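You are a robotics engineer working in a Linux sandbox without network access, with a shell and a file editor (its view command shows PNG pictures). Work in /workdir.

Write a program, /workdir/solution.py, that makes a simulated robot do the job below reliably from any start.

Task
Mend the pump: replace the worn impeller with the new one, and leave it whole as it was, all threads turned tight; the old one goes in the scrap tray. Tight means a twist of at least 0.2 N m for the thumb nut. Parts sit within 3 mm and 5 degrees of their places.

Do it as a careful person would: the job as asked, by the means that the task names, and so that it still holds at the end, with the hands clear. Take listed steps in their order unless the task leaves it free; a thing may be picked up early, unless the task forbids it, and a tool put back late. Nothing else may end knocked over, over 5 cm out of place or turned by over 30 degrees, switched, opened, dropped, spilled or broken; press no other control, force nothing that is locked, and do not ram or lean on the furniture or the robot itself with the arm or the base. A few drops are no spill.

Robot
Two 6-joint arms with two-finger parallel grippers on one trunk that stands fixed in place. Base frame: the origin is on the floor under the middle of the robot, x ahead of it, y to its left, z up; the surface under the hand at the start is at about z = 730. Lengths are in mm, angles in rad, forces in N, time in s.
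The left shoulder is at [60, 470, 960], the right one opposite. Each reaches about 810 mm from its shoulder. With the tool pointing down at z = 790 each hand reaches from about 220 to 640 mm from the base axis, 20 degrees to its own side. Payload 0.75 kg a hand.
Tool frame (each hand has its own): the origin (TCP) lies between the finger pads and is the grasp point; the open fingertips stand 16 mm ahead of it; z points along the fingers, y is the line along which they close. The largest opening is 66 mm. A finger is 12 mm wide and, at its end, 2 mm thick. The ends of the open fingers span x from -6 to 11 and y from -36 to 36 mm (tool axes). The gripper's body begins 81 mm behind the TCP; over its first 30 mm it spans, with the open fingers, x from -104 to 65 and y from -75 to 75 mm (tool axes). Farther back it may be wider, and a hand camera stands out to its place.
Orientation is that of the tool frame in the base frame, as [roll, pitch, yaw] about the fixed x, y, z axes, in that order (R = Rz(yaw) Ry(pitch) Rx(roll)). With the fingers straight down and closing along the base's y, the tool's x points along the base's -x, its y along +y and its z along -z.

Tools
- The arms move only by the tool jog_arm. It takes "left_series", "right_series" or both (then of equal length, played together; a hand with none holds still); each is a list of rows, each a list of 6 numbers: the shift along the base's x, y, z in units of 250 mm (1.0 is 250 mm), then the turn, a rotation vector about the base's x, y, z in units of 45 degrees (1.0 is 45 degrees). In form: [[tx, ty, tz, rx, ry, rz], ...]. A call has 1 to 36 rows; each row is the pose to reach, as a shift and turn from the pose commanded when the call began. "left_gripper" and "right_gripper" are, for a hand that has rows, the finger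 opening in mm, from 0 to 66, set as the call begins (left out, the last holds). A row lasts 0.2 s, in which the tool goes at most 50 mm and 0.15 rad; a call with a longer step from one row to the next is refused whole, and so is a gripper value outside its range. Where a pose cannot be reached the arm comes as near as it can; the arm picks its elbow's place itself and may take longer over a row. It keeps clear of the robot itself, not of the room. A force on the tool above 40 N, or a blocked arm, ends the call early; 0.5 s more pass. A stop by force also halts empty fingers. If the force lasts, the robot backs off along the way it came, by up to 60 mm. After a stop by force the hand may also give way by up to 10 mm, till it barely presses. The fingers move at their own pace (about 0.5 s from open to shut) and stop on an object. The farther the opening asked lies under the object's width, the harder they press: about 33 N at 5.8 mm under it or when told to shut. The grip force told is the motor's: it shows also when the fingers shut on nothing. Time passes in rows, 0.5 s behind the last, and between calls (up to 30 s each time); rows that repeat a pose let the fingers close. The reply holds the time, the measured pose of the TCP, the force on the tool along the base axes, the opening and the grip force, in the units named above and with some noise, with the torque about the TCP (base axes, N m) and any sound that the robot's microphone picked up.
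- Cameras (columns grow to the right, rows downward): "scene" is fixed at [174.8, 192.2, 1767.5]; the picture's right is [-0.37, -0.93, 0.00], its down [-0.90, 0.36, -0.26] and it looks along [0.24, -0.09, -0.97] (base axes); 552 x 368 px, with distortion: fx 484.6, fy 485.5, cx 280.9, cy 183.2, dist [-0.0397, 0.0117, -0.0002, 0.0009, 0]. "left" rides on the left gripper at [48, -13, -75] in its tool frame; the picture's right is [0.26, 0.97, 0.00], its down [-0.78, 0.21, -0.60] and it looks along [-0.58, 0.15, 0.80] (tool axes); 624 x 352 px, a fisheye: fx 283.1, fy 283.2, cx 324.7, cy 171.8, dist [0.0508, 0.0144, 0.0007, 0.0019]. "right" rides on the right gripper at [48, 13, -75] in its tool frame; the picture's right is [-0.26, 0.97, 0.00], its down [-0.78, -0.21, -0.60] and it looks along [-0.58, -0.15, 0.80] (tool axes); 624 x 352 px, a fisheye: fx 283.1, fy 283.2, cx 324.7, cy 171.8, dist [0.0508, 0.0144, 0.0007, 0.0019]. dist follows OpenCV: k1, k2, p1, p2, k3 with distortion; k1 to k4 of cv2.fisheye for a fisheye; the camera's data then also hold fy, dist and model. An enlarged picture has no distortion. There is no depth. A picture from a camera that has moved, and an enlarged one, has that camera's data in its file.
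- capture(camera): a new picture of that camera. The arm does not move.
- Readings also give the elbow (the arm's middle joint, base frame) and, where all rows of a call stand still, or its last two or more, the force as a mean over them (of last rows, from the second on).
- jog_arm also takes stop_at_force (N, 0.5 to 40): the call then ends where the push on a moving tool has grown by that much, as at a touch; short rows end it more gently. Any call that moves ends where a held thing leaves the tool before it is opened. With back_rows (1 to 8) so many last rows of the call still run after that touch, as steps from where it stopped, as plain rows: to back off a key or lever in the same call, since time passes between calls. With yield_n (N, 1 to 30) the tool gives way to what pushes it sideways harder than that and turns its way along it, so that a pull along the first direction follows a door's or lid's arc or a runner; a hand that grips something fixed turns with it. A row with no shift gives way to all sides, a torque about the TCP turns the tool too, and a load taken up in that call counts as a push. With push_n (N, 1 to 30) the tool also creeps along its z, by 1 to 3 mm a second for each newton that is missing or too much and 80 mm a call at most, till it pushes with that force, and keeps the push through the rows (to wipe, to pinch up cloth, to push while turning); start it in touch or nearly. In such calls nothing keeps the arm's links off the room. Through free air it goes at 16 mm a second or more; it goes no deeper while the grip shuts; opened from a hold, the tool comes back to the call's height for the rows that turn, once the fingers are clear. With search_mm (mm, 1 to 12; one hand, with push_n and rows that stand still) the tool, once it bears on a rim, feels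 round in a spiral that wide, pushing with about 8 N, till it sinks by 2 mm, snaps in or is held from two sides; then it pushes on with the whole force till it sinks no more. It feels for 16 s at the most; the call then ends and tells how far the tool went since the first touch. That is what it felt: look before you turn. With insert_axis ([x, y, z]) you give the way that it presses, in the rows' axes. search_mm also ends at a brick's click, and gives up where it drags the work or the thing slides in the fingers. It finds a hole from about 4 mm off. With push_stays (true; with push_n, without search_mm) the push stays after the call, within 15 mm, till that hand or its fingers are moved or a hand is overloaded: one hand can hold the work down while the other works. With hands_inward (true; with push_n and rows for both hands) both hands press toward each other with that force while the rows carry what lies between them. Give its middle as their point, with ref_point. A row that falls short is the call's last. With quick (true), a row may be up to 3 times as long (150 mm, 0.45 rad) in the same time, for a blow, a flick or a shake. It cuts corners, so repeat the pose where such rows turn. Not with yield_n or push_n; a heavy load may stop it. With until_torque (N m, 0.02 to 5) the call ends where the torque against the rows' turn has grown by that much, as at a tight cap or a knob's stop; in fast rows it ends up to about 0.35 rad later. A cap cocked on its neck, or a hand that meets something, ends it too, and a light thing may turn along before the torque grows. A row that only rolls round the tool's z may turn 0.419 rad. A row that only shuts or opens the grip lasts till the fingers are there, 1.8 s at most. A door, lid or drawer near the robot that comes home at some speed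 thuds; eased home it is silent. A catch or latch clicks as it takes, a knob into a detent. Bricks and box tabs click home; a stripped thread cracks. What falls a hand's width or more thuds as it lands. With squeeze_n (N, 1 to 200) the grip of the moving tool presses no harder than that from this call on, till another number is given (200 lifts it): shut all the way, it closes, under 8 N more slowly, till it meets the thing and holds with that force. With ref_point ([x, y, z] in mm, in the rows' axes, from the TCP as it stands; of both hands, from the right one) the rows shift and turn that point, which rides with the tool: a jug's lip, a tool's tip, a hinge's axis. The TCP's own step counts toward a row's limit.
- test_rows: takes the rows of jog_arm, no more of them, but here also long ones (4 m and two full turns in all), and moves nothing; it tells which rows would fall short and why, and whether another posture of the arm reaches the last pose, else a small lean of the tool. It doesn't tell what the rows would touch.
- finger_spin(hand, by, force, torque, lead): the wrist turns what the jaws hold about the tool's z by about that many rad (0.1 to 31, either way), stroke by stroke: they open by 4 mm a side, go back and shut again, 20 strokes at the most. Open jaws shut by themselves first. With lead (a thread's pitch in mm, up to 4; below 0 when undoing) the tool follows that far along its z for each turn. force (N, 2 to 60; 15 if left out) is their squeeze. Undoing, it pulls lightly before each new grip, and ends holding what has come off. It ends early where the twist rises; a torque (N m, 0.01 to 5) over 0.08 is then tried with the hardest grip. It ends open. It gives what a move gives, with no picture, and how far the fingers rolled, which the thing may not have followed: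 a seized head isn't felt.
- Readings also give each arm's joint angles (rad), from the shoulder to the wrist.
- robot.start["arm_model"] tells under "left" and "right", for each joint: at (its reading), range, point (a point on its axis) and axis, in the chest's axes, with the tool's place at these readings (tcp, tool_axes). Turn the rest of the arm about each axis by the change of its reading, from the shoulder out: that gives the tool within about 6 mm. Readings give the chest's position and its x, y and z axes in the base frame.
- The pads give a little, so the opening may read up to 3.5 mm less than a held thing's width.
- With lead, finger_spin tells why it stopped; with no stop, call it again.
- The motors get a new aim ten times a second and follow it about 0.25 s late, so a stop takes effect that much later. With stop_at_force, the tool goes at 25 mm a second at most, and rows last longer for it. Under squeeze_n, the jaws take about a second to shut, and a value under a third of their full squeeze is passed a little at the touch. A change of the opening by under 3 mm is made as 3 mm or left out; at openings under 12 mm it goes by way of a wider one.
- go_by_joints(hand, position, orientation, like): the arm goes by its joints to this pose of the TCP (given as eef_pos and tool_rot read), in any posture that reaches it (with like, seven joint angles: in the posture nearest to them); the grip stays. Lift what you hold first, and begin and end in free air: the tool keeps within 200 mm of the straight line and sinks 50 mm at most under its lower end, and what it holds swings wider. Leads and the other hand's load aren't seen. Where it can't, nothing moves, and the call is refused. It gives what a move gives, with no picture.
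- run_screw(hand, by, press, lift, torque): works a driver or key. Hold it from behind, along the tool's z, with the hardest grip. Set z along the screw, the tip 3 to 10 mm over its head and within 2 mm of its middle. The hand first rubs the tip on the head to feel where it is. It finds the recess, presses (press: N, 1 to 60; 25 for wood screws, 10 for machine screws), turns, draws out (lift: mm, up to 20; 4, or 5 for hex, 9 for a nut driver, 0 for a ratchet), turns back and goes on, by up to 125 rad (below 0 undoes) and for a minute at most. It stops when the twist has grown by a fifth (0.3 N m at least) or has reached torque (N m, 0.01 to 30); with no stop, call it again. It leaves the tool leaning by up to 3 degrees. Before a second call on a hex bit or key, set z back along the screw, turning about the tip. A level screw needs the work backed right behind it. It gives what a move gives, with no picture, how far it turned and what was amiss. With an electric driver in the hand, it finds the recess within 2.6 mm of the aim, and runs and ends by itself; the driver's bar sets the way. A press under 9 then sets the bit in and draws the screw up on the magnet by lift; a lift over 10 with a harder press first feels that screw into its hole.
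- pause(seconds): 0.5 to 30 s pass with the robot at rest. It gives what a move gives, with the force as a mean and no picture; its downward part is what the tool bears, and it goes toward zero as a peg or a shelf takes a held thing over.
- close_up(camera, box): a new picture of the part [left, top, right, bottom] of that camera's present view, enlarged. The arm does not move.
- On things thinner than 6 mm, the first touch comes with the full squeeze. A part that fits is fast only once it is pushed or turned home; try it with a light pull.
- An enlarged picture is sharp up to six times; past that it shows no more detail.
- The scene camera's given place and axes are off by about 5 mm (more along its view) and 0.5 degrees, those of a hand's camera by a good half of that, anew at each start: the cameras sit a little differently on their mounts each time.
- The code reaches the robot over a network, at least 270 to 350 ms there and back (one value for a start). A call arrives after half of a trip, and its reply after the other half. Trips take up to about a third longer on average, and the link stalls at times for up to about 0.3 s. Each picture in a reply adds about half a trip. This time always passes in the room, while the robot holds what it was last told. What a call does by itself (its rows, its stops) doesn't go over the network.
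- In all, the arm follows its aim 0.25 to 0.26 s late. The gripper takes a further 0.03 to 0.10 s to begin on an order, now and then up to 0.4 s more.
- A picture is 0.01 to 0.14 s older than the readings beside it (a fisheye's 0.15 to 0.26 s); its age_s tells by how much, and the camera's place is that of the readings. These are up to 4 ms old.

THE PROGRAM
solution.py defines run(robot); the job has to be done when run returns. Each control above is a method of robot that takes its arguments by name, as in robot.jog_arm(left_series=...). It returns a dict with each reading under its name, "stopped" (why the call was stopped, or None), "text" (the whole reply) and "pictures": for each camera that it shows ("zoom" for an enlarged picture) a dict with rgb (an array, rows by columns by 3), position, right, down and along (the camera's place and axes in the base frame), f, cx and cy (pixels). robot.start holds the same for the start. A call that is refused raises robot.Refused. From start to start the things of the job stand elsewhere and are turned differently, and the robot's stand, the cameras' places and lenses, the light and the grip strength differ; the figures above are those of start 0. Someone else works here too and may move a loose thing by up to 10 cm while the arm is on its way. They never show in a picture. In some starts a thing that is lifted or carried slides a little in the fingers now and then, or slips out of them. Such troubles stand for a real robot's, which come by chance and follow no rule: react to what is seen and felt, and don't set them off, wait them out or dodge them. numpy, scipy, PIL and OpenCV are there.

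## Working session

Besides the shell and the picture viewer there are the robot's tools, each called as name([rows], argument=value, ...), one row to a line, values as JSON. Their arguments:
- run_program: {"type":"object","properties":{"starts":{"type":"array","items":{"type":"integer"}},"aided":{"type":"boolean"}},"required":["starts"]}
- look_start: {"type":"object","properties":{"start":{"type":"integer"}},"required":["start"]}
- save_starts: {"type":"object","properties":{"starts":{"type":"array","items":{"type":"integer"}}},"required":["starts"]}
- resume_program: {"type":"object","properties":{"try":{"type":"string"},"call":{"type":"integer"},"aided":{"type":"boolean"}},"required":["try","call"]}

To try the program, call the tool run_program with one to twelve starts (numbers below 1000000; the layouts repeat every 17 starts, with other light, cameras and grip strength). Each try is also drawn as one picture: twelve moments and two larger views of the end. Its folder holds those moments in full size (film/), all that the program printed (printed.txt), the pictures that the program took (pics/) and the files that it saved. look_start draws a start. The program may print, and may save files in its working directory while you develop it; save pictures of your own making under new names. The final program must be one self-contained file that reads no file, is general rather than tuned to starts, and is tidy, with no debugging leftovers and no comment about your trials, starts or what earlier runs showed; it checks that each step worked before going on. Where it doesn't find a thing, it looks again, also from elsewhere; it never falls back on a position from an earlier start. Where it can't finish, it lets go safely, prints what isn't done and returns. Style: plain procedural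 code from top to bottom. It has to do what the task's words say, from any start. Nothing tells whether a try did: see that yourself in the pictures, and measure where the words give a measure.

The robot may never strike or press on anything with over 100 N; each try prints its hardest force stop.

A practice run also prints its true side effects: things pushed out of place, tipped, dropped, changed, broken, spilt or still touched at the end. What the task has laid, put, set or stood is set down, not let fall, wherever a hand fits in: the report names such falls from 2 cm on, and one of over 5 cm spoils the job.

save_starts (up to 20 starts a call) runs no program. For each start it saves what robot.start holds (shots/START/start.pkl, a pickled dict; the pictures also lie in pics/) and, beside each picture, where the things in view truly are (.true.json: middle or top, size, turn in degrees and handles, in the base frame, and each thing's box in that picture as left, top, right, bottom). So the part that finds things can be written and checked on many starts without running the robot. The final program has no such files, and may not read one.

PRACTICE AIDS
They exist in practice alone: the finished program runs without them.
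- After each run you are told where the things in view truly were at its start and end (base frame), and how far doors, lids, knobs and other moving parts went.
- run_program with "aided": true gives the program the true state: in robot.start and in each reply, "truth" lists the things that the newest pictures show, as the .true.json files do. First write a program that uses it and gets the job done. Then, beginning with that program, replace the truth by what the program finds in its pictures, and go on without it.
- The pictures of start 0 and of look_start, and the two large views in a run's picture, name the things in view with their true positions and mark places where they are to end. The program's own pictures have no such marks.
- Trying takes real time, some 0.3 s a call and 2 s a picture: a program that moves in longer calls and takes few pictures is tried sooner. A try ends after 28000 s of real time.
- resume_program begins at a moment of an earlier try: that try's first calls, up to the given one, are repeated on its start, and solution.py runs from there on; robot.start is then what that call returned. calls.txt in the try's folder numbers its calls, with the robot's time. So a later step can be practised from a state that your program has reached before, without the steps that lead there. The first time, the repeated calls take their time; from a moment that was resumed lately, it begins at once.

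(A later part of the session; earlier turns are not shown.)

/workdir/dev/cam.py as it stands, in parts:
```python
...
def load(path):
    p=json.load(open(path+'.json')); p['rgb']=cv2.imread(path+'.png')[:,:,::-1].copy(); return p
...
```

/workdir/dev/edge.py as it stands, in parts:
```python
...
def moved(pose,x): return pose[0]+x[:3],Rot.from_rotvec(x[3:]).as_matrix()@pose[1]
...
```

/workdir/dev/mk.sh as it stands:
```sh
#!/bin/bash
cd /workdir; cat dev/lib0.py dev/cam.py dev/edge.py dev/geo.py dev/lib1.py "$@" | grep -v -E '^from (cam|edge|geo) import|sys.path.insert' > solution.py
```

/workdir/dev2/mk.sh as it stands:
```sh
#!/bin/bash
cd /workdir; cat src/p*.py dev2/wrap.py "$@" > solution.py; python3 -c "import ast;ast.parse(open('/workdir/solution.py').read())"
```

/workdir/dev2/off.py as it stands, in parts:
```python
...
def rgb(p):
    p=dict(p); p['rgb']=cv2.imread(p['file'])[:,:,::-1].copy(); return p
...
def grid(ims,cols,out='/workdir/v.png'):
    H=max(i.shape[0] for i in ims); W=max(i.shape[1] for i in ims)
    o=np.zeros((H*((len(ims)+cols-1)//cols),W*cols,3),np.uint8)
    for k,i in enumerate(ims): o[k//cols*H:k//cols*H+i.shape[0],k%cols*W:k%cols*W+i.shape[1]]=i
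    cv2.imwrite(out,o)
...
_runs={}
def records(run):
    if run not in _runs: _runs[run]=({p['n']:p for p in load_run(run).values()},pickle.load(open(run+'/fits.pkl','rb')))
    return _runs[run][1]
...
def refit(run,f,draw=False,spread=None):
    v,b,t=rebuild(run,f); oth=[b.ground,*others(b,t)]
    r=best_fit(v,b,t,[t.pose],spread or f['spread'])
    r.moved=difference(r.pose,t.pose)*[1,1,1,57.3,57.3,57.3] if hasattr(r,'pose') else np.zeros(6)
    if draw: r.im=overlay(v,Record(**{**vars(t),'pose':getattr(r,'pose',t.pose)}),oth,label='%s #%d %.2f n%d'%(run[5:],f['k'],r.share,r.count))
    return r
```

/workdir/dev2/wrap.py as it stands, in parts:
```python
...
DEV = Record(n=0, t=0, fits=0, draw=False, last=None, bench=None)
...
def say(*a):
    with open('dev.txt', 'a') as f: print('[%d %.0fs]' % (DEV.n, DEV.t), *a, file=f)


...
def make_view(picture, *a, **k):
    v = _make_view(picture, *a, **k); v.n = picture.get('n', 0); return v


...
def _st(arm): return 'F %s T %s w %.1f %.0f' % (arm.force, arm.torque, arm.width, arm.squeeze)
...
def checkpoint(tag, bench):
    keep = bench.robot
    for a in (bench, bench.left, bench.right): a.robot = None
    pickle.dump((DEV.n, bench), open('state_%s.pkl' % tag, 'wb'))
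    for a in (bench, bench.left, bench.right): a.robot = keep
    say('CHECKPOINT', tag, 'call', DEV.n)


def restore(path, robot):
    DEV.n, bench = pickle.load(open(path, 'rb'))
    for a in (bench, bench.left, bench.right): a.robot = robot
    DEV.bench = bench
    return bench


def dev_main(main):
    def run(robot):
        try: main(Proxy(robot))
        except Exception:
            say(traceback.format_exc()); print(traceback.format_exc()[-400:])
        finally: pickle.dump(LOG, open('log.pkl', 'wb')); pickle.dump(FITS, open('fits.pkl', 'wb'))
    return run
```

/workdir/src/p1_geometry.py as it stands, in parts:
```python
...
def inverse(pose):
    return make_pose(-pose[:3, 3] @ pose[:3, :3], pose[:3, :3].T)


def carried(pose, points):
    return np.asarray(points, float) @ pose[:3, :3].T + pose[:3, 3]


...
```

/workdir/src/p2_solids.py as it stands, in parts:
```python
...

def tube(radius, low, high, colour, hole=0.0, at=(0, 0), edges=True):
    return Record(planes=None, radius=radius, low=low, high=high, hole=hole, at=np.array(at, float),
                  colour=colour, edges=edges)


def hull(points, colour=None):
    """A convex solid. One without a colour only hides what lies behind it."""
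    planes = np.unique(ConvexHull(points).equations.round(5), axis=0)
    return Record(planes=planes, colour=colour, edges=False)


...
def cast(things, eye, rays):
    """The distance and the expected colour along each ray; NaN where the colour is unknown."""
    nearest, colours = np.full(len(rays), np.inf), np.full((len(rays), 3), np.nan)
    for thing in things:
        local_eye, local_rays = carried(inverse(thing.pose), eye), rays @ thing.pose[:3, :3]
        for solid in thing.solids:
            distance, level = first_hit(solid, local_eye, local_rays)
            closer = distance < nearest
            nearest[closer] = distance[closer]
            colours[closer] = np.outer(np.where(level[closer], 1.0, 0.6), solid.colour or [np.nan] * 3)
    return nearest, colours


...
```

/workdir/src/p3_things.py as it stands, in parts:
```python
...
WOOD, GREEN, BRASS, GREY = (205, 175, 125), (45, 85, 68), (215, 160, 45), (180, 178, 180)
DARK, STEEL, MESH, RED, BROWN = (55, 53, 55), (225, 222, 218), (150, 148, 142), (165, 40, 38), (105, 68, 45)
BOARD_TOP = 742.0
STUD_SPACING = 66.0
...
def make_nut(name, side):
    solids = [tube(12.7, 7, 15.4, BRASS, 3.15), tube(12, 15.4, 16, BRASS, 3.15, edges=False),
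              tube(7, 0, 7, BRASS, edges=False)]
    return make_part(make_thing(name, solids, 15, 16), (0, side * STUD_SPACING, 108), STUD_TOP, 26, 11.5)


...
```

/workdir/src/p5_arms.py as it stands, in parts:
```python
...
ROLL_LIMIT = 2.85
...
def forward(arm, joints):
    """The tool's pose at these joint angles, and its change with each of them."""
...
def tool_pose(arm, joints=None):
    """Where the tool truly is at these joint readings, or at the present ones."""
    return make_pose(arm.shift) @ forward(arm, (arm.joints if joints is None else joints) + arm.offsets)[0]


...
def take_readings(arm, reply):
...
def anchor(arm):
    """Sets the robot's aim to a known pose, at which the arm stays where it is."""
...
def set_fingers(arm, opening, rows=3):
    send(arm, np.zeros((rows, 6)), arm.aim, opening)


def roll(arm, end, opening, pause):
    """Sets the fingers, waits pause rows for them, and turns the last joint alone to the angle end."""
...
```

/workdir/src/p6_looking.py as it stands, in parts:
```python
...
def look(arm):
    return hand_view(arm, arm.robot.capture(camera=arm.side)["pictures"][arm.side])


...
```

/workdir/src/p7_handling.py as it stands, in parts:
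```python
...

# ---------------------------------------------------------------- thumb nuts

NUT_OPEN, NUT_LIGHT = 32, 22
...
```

```bash
cd /workdir; cat runs/017_start1/dev.txt | cut -c1-180 | sed 's/move left //; s/thumb nut//g'
```

```text
[387 819s]     fingers 35 F [ 1.1 -2.2  0.6] T [0.1  0.01 0.01] w 35.1 0
[388 821s]     (438.8 71.9 893.0 | h -48.0 tilt 0.1 -0.2) off [-0.06  0.1  -0.71 -0.    0.01  0.05] F [ 4.8 -6.3  1.7] T [0.11 0.08 0.02] w 35.1 0
[389 823s]     (438.8 71.9 923.0 | h -48.0 tilt 0.1 -0.2) off [-0.89  0.8  -0.31  0.15  0.18 -0.08] F [ 2.5 -4.   0.4] T [ 0.07  0.01 -0.02] w 66.0 0
[390 825s]     (439.8 71.1 913.7 | h -48.0 tilt 0.0 0.0) off [-0.    0.44  2.34 -0.1  -0.19 -0.07] F [-4.4  5.5 -1.2] T [-0.14 -0.06  0.04] w 66.0 0
[391 825s]   fit 1 pump share 0.74 n 256 (439.4 137.4 741.8 | h 0.6 tilt 0.0 -0.0) moved [ 0.32  0.22 -0.39  0.05  0.01 -0.01] [(437.0, 129.0, 802.0, -90.0, 0)]
[392 828s]     (440.1 71.4 893.3 | h -48.0 tilt 0.0 0.0) off [ 0.5  -1.   -0.12 -0.08 -0.04  0.  ] F [ 1.5 -3.6  0.7] T [-0.06 -0.04  0.04] w 32.0 0
[393 830s]     (440.1 71.4 871.3 | h -48.0 tilt 0.0 0.0) off [-0.7   0.39 -2.41  0.1   0.02  0.03] F [ 2.2 -2.  -0.7] T [-0.07 -0.09  0.01] w 32.0 0
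[395 833s]     settle 2 off [-0.11 -0.01  0.49 -0.03 -0.02 -0.1 ] trim [-0.02  0.53 -2.81  1.53  0.73  0.09]
[395 833s] CHECKPOINT nut_on call 395
[396 836s]     roll 2.850 at 2.847 32 [  0.99 -66.88 130.96] F [-1.6  2.  -0.8] T [-0.05  0.04  0.01] w 32.0 0
[397 840s]     roll -2.850 at -2.832 22 [  1.08 -66.1  130.49] F [-3.1  2.1 -0.1] T [-0.02 -0.09 -0.01] w 24.7 14
[398 840s]    TRUTH [('', [431.0, 309.0, 750.0], 17.0, 0), ('', [430.0, 63.0, 863.0], 40.0, 0)]
[399 845s]     roll 2.850 at 2.846 32 [  1.08 -66.29 129.87] F [-1.3  0.7 -0.3] T [-0.05 -0.04  0.  ] w 31.7 0
[400 849s]     roll -2.850 at -2.840 22 [  0.87 -65.89 129.78] F [-2.8  0.5 -0.1] T [ 0.02 -0.03  0.02] w 24.4 16
[401 849s]    TRUTH [('', [431.0, 309.0, 750.0], 17.0, 0), ('', [430.0, 63.0, 862.0], 74.0, 0)]
[402 854s]     roll 2.850 at 2.846 32 [  1.49 -66.88 131.47] F [ 1.4 -2.5  0.4] T [0.07 0.07 0.01] w 31.5 0
[403 859s]     roll -2.850 at -2.835 22 [  1.48 -66.28 130.76] F [ 0.7 -1.1  0.5] T [0.23 0.   0.02] w 24.7 16
[404 859s]    TRUTH [('', [431.0, 309.0, 750.0], 17.0, 0), ('', [430.0, 63.0, 861.0], 105.0, 0)]
[405 864s]     roll 2.850 at 2.840 32 [  1.07 -66.   130.78] F [-4.4  4.5 -1.6] T [-0.06 -0.07  0.02] w 31.7 0
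[406 868s]     roll -2.850 at -2.838 22 [  1.18 -66.29 130.28] F [ 4.1 -5.1  5.6] T [0.16 0.09 0.  ] w 24.7 16
[407 868s]    TRUTH [('', [431.0, 309.0, 750.0], 17.0, 0), ('', [430.0, 63.0, 860.0], 139.0, 0)]
[408 873s]     roll 2.850 at 2.838 32 [  1.17 -66.19 131.47] F [-2.8  2.5 -1.9] T [-0.04 -0.03 -0.01] w 31.7 0
[409 878s]     roll -2.850 at -2.840 22 [  1.18 -66.18 130.96] F [-2.6  3.2  0.2] T [-0.1  -0.17  0.03] w 25.2 19
[410 878s]    TRUTH [('', [431.0, 309.0, 750.0], 17.0, 0), ('', [430.0, 63.0, 859.0], 173.0, 0)]
[411 883s]     roll 2.850 at 2.840 32 [  0.68 -65.99 129.77] F [-2.4  2.2 -1.7] T [-0.08 -0.08  0.02] w 32.0 0
[412 887s]     roll -2.850 at -2.834 22 [  0.67 -65.89 129.27] F [-0.7 -0.1  0.1] T [0.12 0.01 0.  ] w 25.2 19
[413 887s]    TRUTH [('', [431.0, 309.0, 750.0], 17.0, 0), ('', [430.0, 63.0, 859.0], -153.0, 0)]
[414 892s]     roll 2.850 at 2.839 32 [  0.89 -66.79 130.58] F [-3.   3.5 -0.3] T [-0.11 -0.07 -0.01] w 32.0 0
[415 897s] STOP stopped in row 17 (left hand): the held thing left the tool; the commanded pose is now the measured one
[415 897s] TEXT stopped in row 17 (left hand): the held thing left the tool; the commanded pose is now the measured one
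[416 898s] Traceback (most recent call last):
  File "solution.py", line 1272, in run
    try: main(Proxy(robot))
         ~~~~^^^^^^^^^^^^^^
  File "solution.py", line 1287, in main
    stroke(left, -1, NUT_LIGHT); look(left); truths()
    ~~~~~~^^^^^^^^^^^^^^^^^^^^^
  File "solution.py", line 1135, in stroke
    roll(arm, way * ROLL_LIMIT, opening, 3)
    ~~~~^^^^^^^^^^^^^^^^^^^^^^^^^^^^^^^^^^^
  File "solution.py", line 1233, in roll
    r = _roll(arm, end, opening, pause); say('    roll %.3f at %.3f' % (end, arm.joints[5]), opening, tool_pose(arm)[:3, 3] - DEV.bench.pump.pose[:3, 3], _st(arm)); return r
  File "solution.py", line 691, in roll
    send(arm, np.outer(shares, np.r_[0, 0, 0, angle * axis]), np.r_[arm.aim[:5], end], opening)
    ~~~~^^^^^^^^^^^^^^^^^^^^^^^^^^^^^^^^^^^^^^^^^^^^^^^^^^^^^^^^^^^^^^^^^^^^^^^^^^^^^^^^^^^^^^^
  File "solution.py", line 611, in send
    raise RuntimeError("the %s arm fell short: %s" % (arm.side, reply["stopped"] or "out of reach"))
RuntimeError: the left arm fell short: stopped in row 17 (left hand): the held thing left the tool; the commanded pose is now the measured one
```

```bash
cd /workdir; python3 - <<'E'
import pickle
L=pickle.load(open('/workdir/runs/017_start1/log.pkl','rb'))
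for l in L[-2:]: print(l['n'],l['name'],[x for x in l['r']['text'].split('\n') if not x.startswith(('right','chest'))]); print()
E
```

```text
415 jog_arm ['t: 897.0', 'left_eef_pos: [436.9, 54.6, 871.1]', 'left_tool_rot: [-3.122, -0.066, -0.534]', 'left_ft_force: [2.2, -4.2, -0.2]', 'left_torque: [0.07, 0.06, 0.03]', 'left_grip_width: 21.8', 'left_grip_force: 1.1', 'left_joint angles: [0.848, 0.791, 0.0, 0.976, -0.04, 1.318, -2.819]', 'left_elbow: [228.9, 278.9, 1129.0]', "left joints allow a turn about the tool's z of: [0.175, -5.76]", 'stopped in row 17 (left hand): the held thing left the tool; the commanded pose is now the measured one']

416 go_by_joints ['t: 898.1', 'left_eef_pos: [437.0, 54.4, 871.2]', 'left_tool_rot: [-3.122, -0.066, -0.534]', 'left_ft_force: [-0.7, 1.7, -1.6]', 'left_torque: [0.01, -0.07, 0.03]', 'left_grip_width: 21.6', 'left_grip_force: 0.0', 'left_joint angles: [0.848, 0.791, 0.0, 0.977, -0.04, 1.316, -2.817]', 'left_elbow: [228.9, 278.9, 1129.0]']
```

View /workdir/runs/017_start1/film.png

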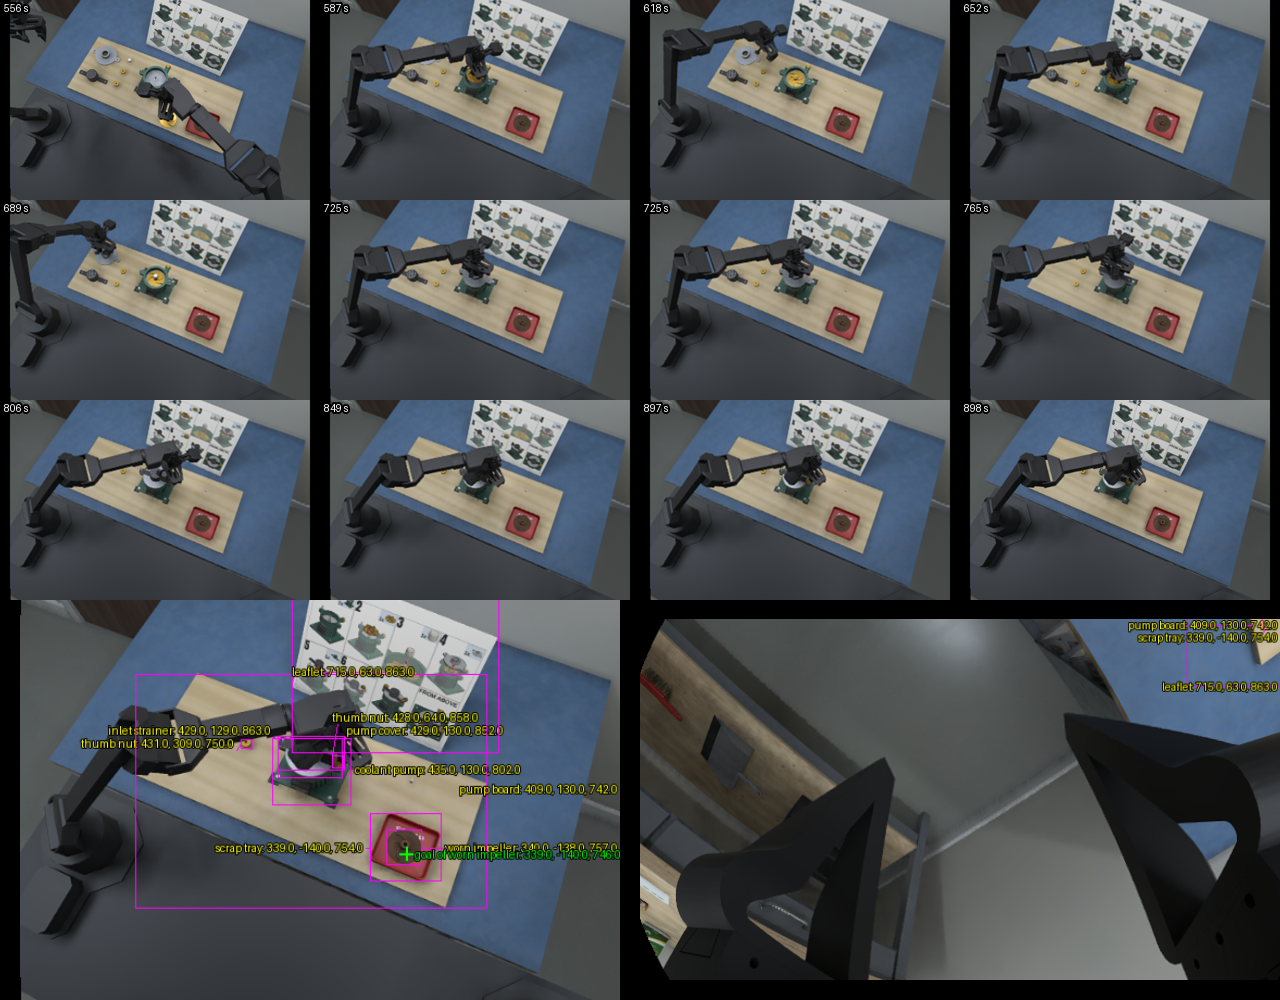

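```bash
cd /workdir; cat > dev2/x10.py <<'E'

def truths(): say('   TRUTH', [(t['name'], t['centre'], t['yaw'], t['tilt']) for t in DEV.last.get('truth', []) if 'centre' in t and ('nut' in t['name'] or 'coolant' in t['name'])])
def tq(arm, angle, step, limit):
    axis = forward(arm, arm.aim)[1][3:, 5]
    shares = np.linspace(0, 1, int(abs(angle) / step) + 2)[1:]
    r = arm.robot.jog_arm(left_series=(np.outer(shares, np.r_[0, 0, 0, angle * axis]) / (np.pi / 4)).tolist(), until_torque=limit)
    take_readings(arm, r); arm.aim = arm.aim + [0, 0, 0, 0, 0, angle]
    say('tq', arm.joints[5], tool_pose(arm)[:3, 3], _st(arm), [x for x in r['text'].split('\n') if not x.startswith(('right', 'chest', 'left_', 't:'))])
    if r['stopped']:
        anchor(arm); say('anchored', arm.joints[5], tool_pose(arm)[:3, 3], _st(arm))
    return r['stopped']
def main(robot):
    bench = restore('/workdir/runs/017_start1/state_nut_on.pkl', robot); left, right = bench.left, bench.right
    DEV.n = 414; left.aim[5] = ROLL_LIMIT
    take_readings(left, robot.start)
    set_fingers(left, 0)
    if not tq(left, -2.8, 0.15, 0.08): tq(left, -2.8, 0.15, 0.08)
    look(left); truths()
    roll(left, 0.5, NUT_OPEN, 2); look(left); truths(); checkpoint('snug', bench)
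    set_fingers(left, 0)
    for k in range(16):
        roll(left, left.aim[5] - 0.02, 0, 0)
        if k % 4 == 3: look(left); truths()
    for k in range(4):
        roll(left, left.aim[5] - 0.05, 0, 0)
    look(left); truths()
    roll(left, 0, NUT_OPEN, 2); look(left); truths()
run = dev_main(main)
E
dev2/mk.sh dev2/x10.py
```

```text
(no output)
```

resume_program(try="017_start1", call=414, aided=true)

```text
start 1: the program ran to its end; ended at 936 s after 35 calls; force stops 0; side effects: none; picture: runs/018_start1/film.png
truly, at the start (base frame, mm): new impeller middle [470.0, -142.0, 753.0], turned 120.0 degrees; pump cover middle [429.0, 130.0, 852.0], turned -90.0 degrees; inlet strainer middle [429.0, 130.0, 863.0], turned -90.0 degrees; thumb nut middle [429.0, 196.0, 858.0], turned -90.0 degrees; thumb nut middle [429.0, 64.0, 858.0], turned -90.0 degrees; scrap tray top [339.0, -140.0, 746.0], turned -90.0 degrees; scrap tray middle [339.0, -140.0, 754.0], turned -90.0 degrees; coolant pump middle [436.0, 130.0, 802.0], turned -90.0 degrees; pump board middle [409.0, 130.0, 742.0], turned -90.0 degrees
truly, at the end (base frame, mm): pump cover middle [430.0, 129.0, 852.0], turned -89.0 degrees; inlet strainer middle [431.0, 128.0, 863.0], turned -90.0 degrees; thumb nut middle [431.0, 309.0, 750.0], turned 17.0 degrees; thumb nut middle [430.0, 63.0, 858.0], turned -33.0 degrees; worn impeller middle [341.0, -138.0, 757.0], turned -105.0 degrees; scrap tray top [339.0, -140.0, 746.0], turned -90.0 degrees; coolant pump middle [437.0, 129.0, 802.0], turned -90.0 degrees; pump board middle [409.0, 130.0, 742.0], turned -90.0 degrees; scrap tray middle [339.0, -140.0, 754.0], turned -90.0 degrees; leaflet middle [715.0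, 63.0, 863.0], turned -94.0 degrees
```

```bash
cd /workdir; cat runs/018_start1/dev.txt | cut -c1-330 | sed "s/move left //; s/thumb nut//g; s/('', \[431.0, 309.0, 750.0\], 17.0, 0), //"
```

```text
[415 894s]     fingers 0 F [ 2.2 -3.8  1.7] T [ 0.08  0.19 -0.07] w 24.7 33
[416 900s] tq 0.057228563645167846 [438.87  72.83 872.15] F [-3.2  4.6 -0.5] T [ 0.15 -0.05 -0.01] w 24.7 33 ["left joints allow a turn about the tool's z of: [2.967, -2.967]"]
[417 903s] STOP stopped in row 9 (left hand): the torque grew by the amount asked; the commanded pose is now the measured one
[417 903s] tq -1.0310412053703657 [440.56  73.65 872.11] F [-4.   4.3  0.1] T [-0.26 -0.13 -0.11] w 24.2 33 ["left joints allow a turn about the tool's z of: [1.92, -4.014]", 'stopped in row 9 (left hand): the torque grew by the amount asked; the commanded pose is now the measured one']
[418 904s] anchored -1.025331205745955 [440.56  73.65 872.12] F [-1.9  1.2 -0.8] T [-0.03 -0.2   0.08] w 24.2 33
[419 904s]    TRUTH [('', [430.0, 63.0, 858.0], -10.0, 0), ('coolant pump', [437.0, 129.0, 802.0], -90.0, 0)]
[420 907s]     roll 0.500 at 0.488 32 [  0.92 -63.71 131.38] F [-3.6  4.8 -1.9] T [-0.04 -0.09  0.  ] w 32.2 0
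[421 907s]    TRUTH [('', [430.0, 63.0, 858.0], -10.0, 0), ('coolant pump', [437.0, 129.0, 802.0], -90.0, 0)]
[421 907s] CHECKPOINT snug call 421
[422 909s]     fingers 0 F [-2.   0.  -0.2] T [-0.14 -0.07 -0.03] w 24.4 33
[423 910s]     roll 0.480 at 0.491 0 [  0.35 -65.51 131.69] F [ 1.8 -4.3  3.4] T [0.11 0.23 0.06] w 24.2 33
[424 911s]     roll 0.460 at 0.477 0 [  0.04 -65.4  131.68] F [-4.5  3.   0.2] T [-0.27 -0.02  0.14] w 24.2 32
[425 912s]     roll 0.440 at 0.453 0 [  0.15 -65.5  131.69] F [ 1.3 -2.6 -0.1] T [ 0.2  -0.01  0.12] w 24.2 33
[426 913s]     roll 0.420 at 0.434 0 [  0.25 -65.5  131.69] F [ 3.4 -4.5  4.1] T [0.17 0.18 0.16] w 24.2 33
[427 913s]    TRUTH [('', [430.0, 63.0, 858.0], -13.0, 0), ('coolant pump', [437.0, 129.0, 802.0], -90.0, 0)]
[428 915s]     roll 0.400 at 0.411 0 [  0.25 -65.5  131.69] F [ 1.5 -1.   0.9] T [ 0.19 -0.05  0.17] w 24.2 33
[429 916s]     roll 0.380 at 0.397 0 [  0.05 -65.4  131.67] F [-3.4  3.1  0.1] T [-0.23 -0.02  0.14] w 24.2 33
[430 917s]     roll 0.360 at 0.375 0 [  0.15 -65.5  131.69] F [ 0.7 -4.1  1.4] T [0.22 0.03 0.16] w 24.2 33
[431 918s]     roll 0.340 at 0.359 0 [  0.35 -65.5  131.68] F [ 3.  -4.5  4. ] T [0.14 0.17 0.21] w 24.2 33
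[432 918s]    TRUTH [('', [430.0, 63.0, 858.0], -16.0, 0), ('coolant pump', [437.0, 129.0, 802.0], -90.0, 0)]
[433 920s]     roll 0.320 at 0.336 0 [  0.25 -65.5  131.68] F [-0.3 -1.6  2.4] T [0.07 0.16 0.21] w 24.2 33
[434 921s]     roll 0.300 at 0.316 0 [  0.25 -65.51 131.69] F [ 0.1 -1.9  0.4] T [0.22 0.   0.2 ] w 24.2 33
[435 922s]     roll 0.280 at 0.305 0 [  0.15 -65.5  131.79] F [-4.8  3.8 -0.1] T [-0.21 -0.04  0.21] w 24.2 33
[436 924s]     roll 0.260 at 0.283 0 [  0.25 -65.5  131.77] F [-4.1  3.3  0.3] T [-0.21 -0.04  0.19] w 24.2 33
[437 924s]    TRUTH [('', [430.0, 63.0, 858.0], -20.0, 0), ('coolant pump', [437.0, 129.0, 802.0], -90.0, 0)]
[438 925s]     roll 0.240 at 0.258 0 [  0.45 -65.6  131.69] F [ 3.7 -6.5  5.5] T [0.23 0.09 0.23] w 24.2 33
[439 926s]     roll 0.220 at 0.246 0 [  0.35 -65.6  131.68] F [-1.6 -1.9 -0.3] T [-0.15  0.01  0.26] w 24.2 33
[440 928s]     roll 0.200 at 0.225 0 [  0.35 -65.59 131.67] F [ 0.1 -1.9 -0.5] T [-0.06  0.08  0.21] w 24.2 33
[441 928s]     roll 0.180 at 0.207 0 [  0.25 -65.6  131.68] F [ 1.3 -2.6 -0.6] T [-0.08  0.09  0.25] w 24.2 33
[442 928s]    TRUTH [('', [430.0, 63.0, 858.0], -24.0, 0), ('coolant pump', [437.0, 129.0, 802.0], -90.0, 0)]
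[443 930s]     roll 0.130 at 0.160 0 [  0.25 -65.6  131.79] F [-3.8  1.8 -0.1] T [-0.11 -0.02  0.29] w 24.2 33
[444 931s]     roll 0.080 at 0.109 0 [  0.25 -65.6  131.78] F [-2.6  1.3 -0.3] T [-0.05 -0.05  0.32] w 24.2 33
[445 932s]     roll 0.030 at 0.062 0 [  0.15 -65.59 131.77] F [-2.1  0.   0.3] T [-0.03  0.11  0.41] w 24.2 33
[446 933s]     roll -0.020 at 0.016 0 [  0.25 -65.6  131.78] F [-2.8  1.7 -0.4] T [-0.09  0.01  0.4 ] w 24.2 33
[447 933s]    TRUTH [('', [430.0, 63.0, 858.0], -32.0, 0), ('coolant pump', [437.0, 129.0, 802.0], -90.0, 0)]
[448 936s]     roll 0.000 at -0.007 32 [  0.95 -65.2  131.57] F [-1.1  2.1 -1.6] T [-0.11 -0.1   0.02] w 32.2 0
[449 936s]    TRUTH [('', [430.0, 63.0, 858.0], -33.0, 0), ('coolant pump', [437.0, 129.0, 802.0], -90.0, 0)]
```

```bash
cd /workdir; cat > dev2/t10.py <<'E'
exec(open('/workdir/dev2/off.py').read())
_rb=rebuild
def rebuild(run,f):
    v,b,t=_rb(run,f)
    if v.grain==2 and v.camera!='scene':
        p=rgb(_runs[run][0][f['n']]); s=0.55
        p['rgb']=cv2.resize(p['rgb'],None,fx=s,fy=s,interpolation=cv2.INTER_AREA); s=p['rgb'].shape[0]/624
        for k in ('f','fy'):
            if k in p: p[k]*=s
        for k in ('cx','cy'): p[k]=(p[k]+.5)*s-.5
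        w=make_view(p,v.pose,v.hiding); w.camera=v.camera; w.file=v.file; v=w
    return v,b,t
if __name__=='__main__':
  ims=[]
  for run in ['runs/015_start0','runs/015_start1','runs/015_start2','runs/016_start1']:
    for f in records(run):
        if sys.argv[1] in f['name']:
            r=refit(run,f,True); ims.append(cv2.resize(r.im,None,fx=.6,fy=.6,interpolation=cv2.INTER_AREA)); P=f['state']['pump'][0]
            print(run[5:],f['k'],f['held'][0] or '-','%.2f'%r.share,r.count,'z %.1f'%(r.pose[2,3]-742),r.moved[:3], 'rel pump', carried(inverse(P),r.pose[:3,3]))
  grid(ims[:24],6)
E
python3 - <<'E'
p='/workdir/src/p3_things.py'; s=open(p).read()
s=s.replace('''    solids = [tube(12.7, 7, 15.4, BRASS, 3.15), tube(12, 15.4, 16, BRASS, 3.15, edges=False),
              tube(7, 0, 7, BRASS, edges=False)]''','''    solids = [tube(12.65, 7, 15.5, BRASS), tube(7, 0, 7, BRASS, edges=False), tube(3.5, 15.5, 16, TARNISH)]''')
s=s.replace('BOARD_TOP = 742.0','TARNISH = (120, 88, 28)\nBOARD_TOP = 742.0')
open(p,'w').write(s)
E
python3 dev2/t10.py nut
```

```text
015_start0 17 right thumb nut 0.56 33 z 114.9 [ 0.03 -0.11  0.08] rel pump [  0.36 -66.03 114.08]
015_start0 18 right thumb nut 0.64 38 z 32.4 [-0.26 -0.    1.13] rel pump [-68.14 178.86  31.6 ]
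015_start0 19 - 0.72 64 z 1.5 [-0.58 -0.04  0.97] rel pump [-67.89 180.23   0.72]
015_start0 22 left thumb nut 0.55 30 z 114.8 [-0.6   0.24  0.38] rel pump [ -0.36  66.34 114.6 ]
015_start0 23 left thumb nut 0.58 33 z 32.7 [-0.76  0.18  0.5 ] rel pump [  0.41 180.8   32.53]
015_start0 24 - 0.75 67 z 1.6 [-0.54  0.11  1.25] rel pump [ -0.86 181.79   1.47]
015_start1 23 right thumb nut 0.61 36 z 114.9 [-0.14  0.13  0.72] rel pump [  0.28 -65.65 114.4 ]
015_start1 24 right thumb nut 0.64 38 z 31.8 [-0.18  0.09  0.76] rel pump [-70.93 179.32  31.28]
015_start1 25 - 0.77 69 z 1.7 [0.14 0.15 1.13] rel pump [-69.58 180.01   1.23]
015_start1 28 left thumb nut 0.58 34 z 115.8 [-0.23  0.33  0.65] rel pump [  0.04  66.09 114.65]
015_start1 29 left thumb nut 0.68 40 z 31.0 [-0.25  0.2   0.61] rel pump [ -0.01 179.4   29.84]
015_start1 30 - 0.75 67 z 2.2 [-0.03  0.21  1.27] rel pump [  1.67 179.49   1.04]
015_start2 21 right thumb nut 0.59 35 z 114.7 [-0.07  0.34  0.34] rel pump [ -0.55 -65.63 114.14]
015_start2 22 right thumb nut 0.61 36 z 32.2 [-0.39  0.52  0.73] rel pump [-72.75 180.3   31.65]
015_start2 23 - 0.81 73 z 1.4 [-1.02  1.14  0.71] rel pump [-69.52 179.78   0.87]
015_start2 26 left thumb nut 0.48 28 z 114.5 [-0.34  0.12  0.74] rel pump [ -0.56  65.83 114.68]
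015_start2 27 left thumb nut 0.59 34 z 32.3 [-0.17  0.28  0.61] rel pump [ -0.04 181.32  32.49]
015_start2 28 - 0.78 70 z 0.7 [-0.19  0.73  1.14] rel pump [  1.56 180.41   0.92]
016_start1 21 - 0.82 73 z 2.7 [ 0.16 -0.38  0.77] rel pump [-70.21 180.96   2.5 ]
016_start1 22 right thumb nut 0.58 34 z 2.0 [-0.28  0.12 -0.42] rel pump [-70.47 180.99   1.73]
016_start1 24 right thumb nut 0.70 40 z 136.7 [-0.25  0.43 -0.29] rel pump [  0.51 -66.15 136.6 ]
```

View /workdir/v.png

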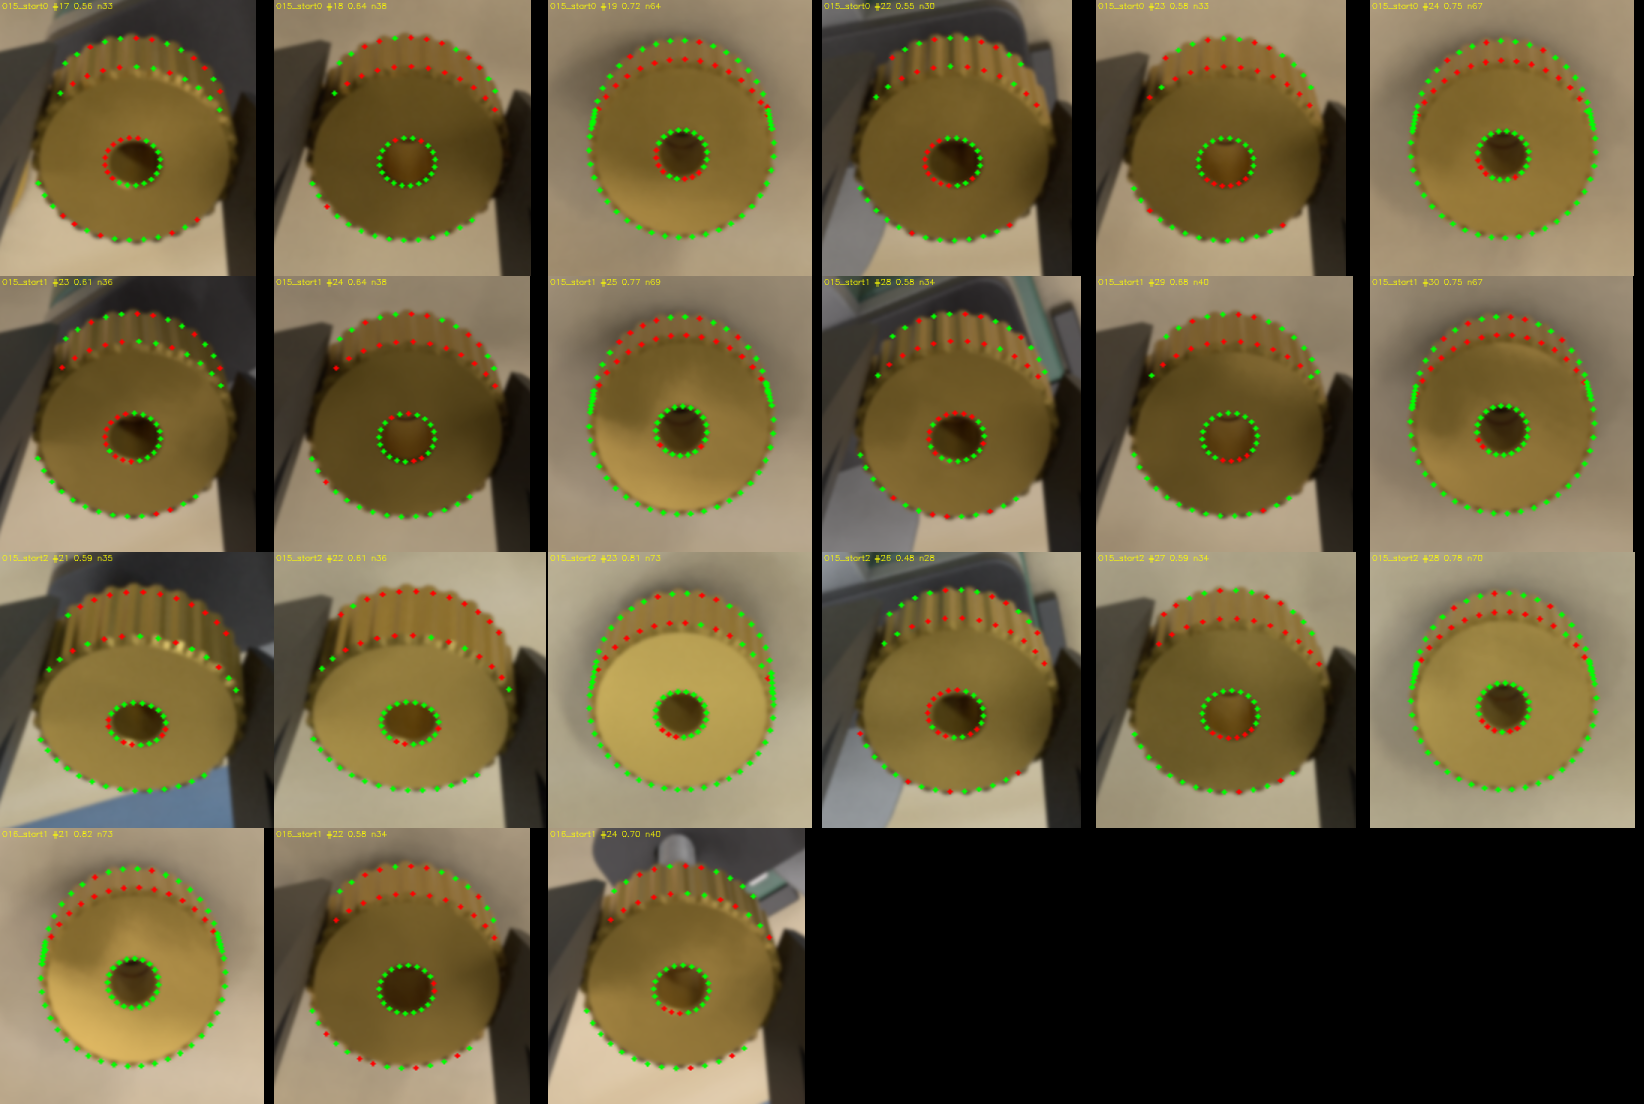

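```bash
cd /workdir; python3 - <<'E'
p='/workdir/src/p3_things.py'; s=open(p).read()
s=s.replace('''[tube(12.65, 7, 15.5, BRASS), tube(7, 0, 7, BRASS, edges=False), tube(3.5, 15.5, 16, TARNISH)]''','''[tube(12.72, 6.6, 15.5, BRASS, shade=0.9), tube(7, 0, 7, BRASS, edges=False), tube(3.4, 15.5, 16, TARNISH)]''')
open(p,'w').write(s)
p='/workdir/src/p2_solids.py'; s=open(p).read()
s=s.replace('''def tube(radius, low, high, colour, hole=0.0, at=(0, 0), edges=True):
    return Record(planes=None, radius=radius, low=low, high=high, hole=hole, at=np.array(at, float),
                  colour=colour, edges=edges)''','''def tube(radius, low, high, colour, hole=0.0, at=(0, 0), edges=True, shade=0.6):
    """An upright tube or disc; shade says how bright its flank looks beside its top."""
    return Record(planes=None, radius=radius, low=low, high=high, hole=hole, at=np.array(at, float),
                  colour=colour, edges=edges, shade=shade)''')
s=s.replace("return Record(planes=planes, colour=colour, edges=False)","return Record(planes=planes, colour=colour, edges=False, shade=0.6)")
s=s.replace("np.where(level[closer], 1.0, 0.6)","np.where(level[closer], 1.0, solid.shade)")
open(p,'w').write(s)
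E
python3 dev2/t10.py nut | cut -c1-100; python3 dev2/t10.py cap
```

```text
015_start0 17 right thumb nut 0.77 36 z 114.9 [ 0.06 -0.01  0.09] rel pump [  0.39 -65.94 114.09]
015_start0 18 right thumb nut 0.72 34 z 31.7 [0.1  0.01 0.46] rel pump [-67.78 178.87  30.94]
015_start0 19 - 0.93 71 z 1.2 [-0.45  0.03  0.65] rel pump [-67.76 180.3    0.41]
015_start0 22 left thumb nut 0.84 36 z 114.4 [-0.25  0.4  -0.  ] rel pump [ -0.02  66.5  114.21]
015_start0 23 left thumb nut 0.73 33 z 32.3 [-0.44  0.26  0.05] rel pump [  0.73 180.88  32.08]
015_start0 24 - 0.96 73 z 1.2 [-0.39  0.15  0.83] rel pump [ -0.7  181.83   1.05]
015_start1 23 right thumb nut 0.85 34 z 114.7 [-0.09  0.09  0.5 ] rel pump [  0.33 -65.68 114.18]
015_start1 24 right thumb nut 0.74 35 z 31.3 [0.1  0.11 0.34] rel pump [-70.65 179.33  30.86]
015_start1 25 - 0.97 76 z 1.5 [0.11 0.18 0.93] rel pump [-69.61 180.05   1.03]
015_start1 28 left thumb nut 0.78 36 z 115.2 [-0.06  0.11  0.06] rel pump [  0.22  65.87 114.06]
015_start1 29 left thumb nut 0.79 37 z 30.5 [0.07 0.24 0.1 ] rel pump [  0.32 179.44  29.34]
015_start1 30 - 0.99 75 z 2.0 [-0.01  0.2   1.07] rel pump [  1.69 179.48   0.84]
015_start2 21 right thumb nut 0.83 38 z 114.9 [-0.44  0.52  0.59] rel pump [ -0.93 -65.45 114.39]
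015_start2 22 right thumb nut 0.85 39 z 32.2 [-0.63  0.6   0.8 ] rel pump [-72.98 180.38  31.72]
015_start2 23 - 0.94 72 z 1.0 [-0.86  1.07  0.29] rel pump [-69.36 179.71   0.46]
015_start2 26 left thumb nut 0.87 39 z 114.0 [0.22 0.29 0.29] rel pump [ -0.    66.   114.22]
015_start2 27 left thumb nut 0.80 37 z 32.1 [0.02 0.33 0.41] rel pump [  0.14 181.37  32.29]
015_start2 28 - 0.97 76 z 0.4 [-0.13  0.75  0.82] rel pump [  1.61 180.43   0.6 ]
016_start1 21 - 0.99 75 z 2.4 [ 0.21 -0.35  0.46] rel pump [-70.16 181.     2.2 ]
016_start1 22 right thumb nut 0.89 42 z 1.8 [-0.27  0.11 -0.6 ] rel pump [-70.46 180.99   1.55]
016_start1 24 right thumb nut 0.87 39 z 136.5 [-0.21  0.45 -0.48] rel pump [  0.55 -66.13 136.41]
015_start0 34 hub cap 1.00 16 z 100.6 [ 0.49 -0.    0.11] rel pump [  0.73  -0.04 100.34]
015_start0 35 hub cap 0.49 17 z 32.8 [0.49 0.14 0.12] rel pump [ 77.08 180.4   32.53]
015_start0 36 - 0.73 52 z -0.1 [ 0.43  0.32 -0.58] rel pump [ 76.32 179.6   -0.37]
015_start0 54 - 0.73 52 z -0.3 [-0.08 -0.07 -0.08] rel pump [ 75.76 179.81  -0.39]
015_start0 55 hub cap 0.74 26 z 0.2 [0.02 0.27 0.62] rel pump [ 75.92 180.22   0.11]
015_start0 57 hub cap 0.78 21 z 123.2 [0.38 0.12 0.25] rel pump [  1.32  -1.69 123.1 ]
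015_start1 40 hub cap 1.00 21 z 100.2 [0.38 0.25 0.09] rel pump [  0.64   0.09 100.08]
015_start1 41 hub cap 0.66 21 z 29.9 [ 0.33  0.25 -0.04] rel pump [ 72.91 179.37  29.78]
015_start1 42 - 0.75 53 z 0.7 [0.1  0.69 0.7 ] rel pump [ 73.83 179.55   0.59]
015_start1 83 - 0.75 53 z 0.8 [ 0.07 -0.43  0.05] rel pump [ 74.34 178.88   0.67]
015_start1 84 hub cap 0.66 21 z 1.0 [-0.07  0.48  0.34] rel pump [ 74.21 178.98   0.89]
015_start1 86 hub cap 0.83 20 z 121.9 [0.14 0.38 0.16] rel pump [  0.71   0.15 121.77]
016_start1 6 - 0.75 53 z 0.8 [ 0.11 -0.54  0.02] rel pump [ 73.92 178.81   0.88]
016_start1 7 hub cap 0.66 21 z 1.5 [0.14 0.4  0.9 ] rel pump [ 74.43 179.42   1.66]
016_start1 9 hub cap 0.90 18 z 120.3 [0.45 0.23 0.38] rel pump [  0.53  -0.55 119.68]
```

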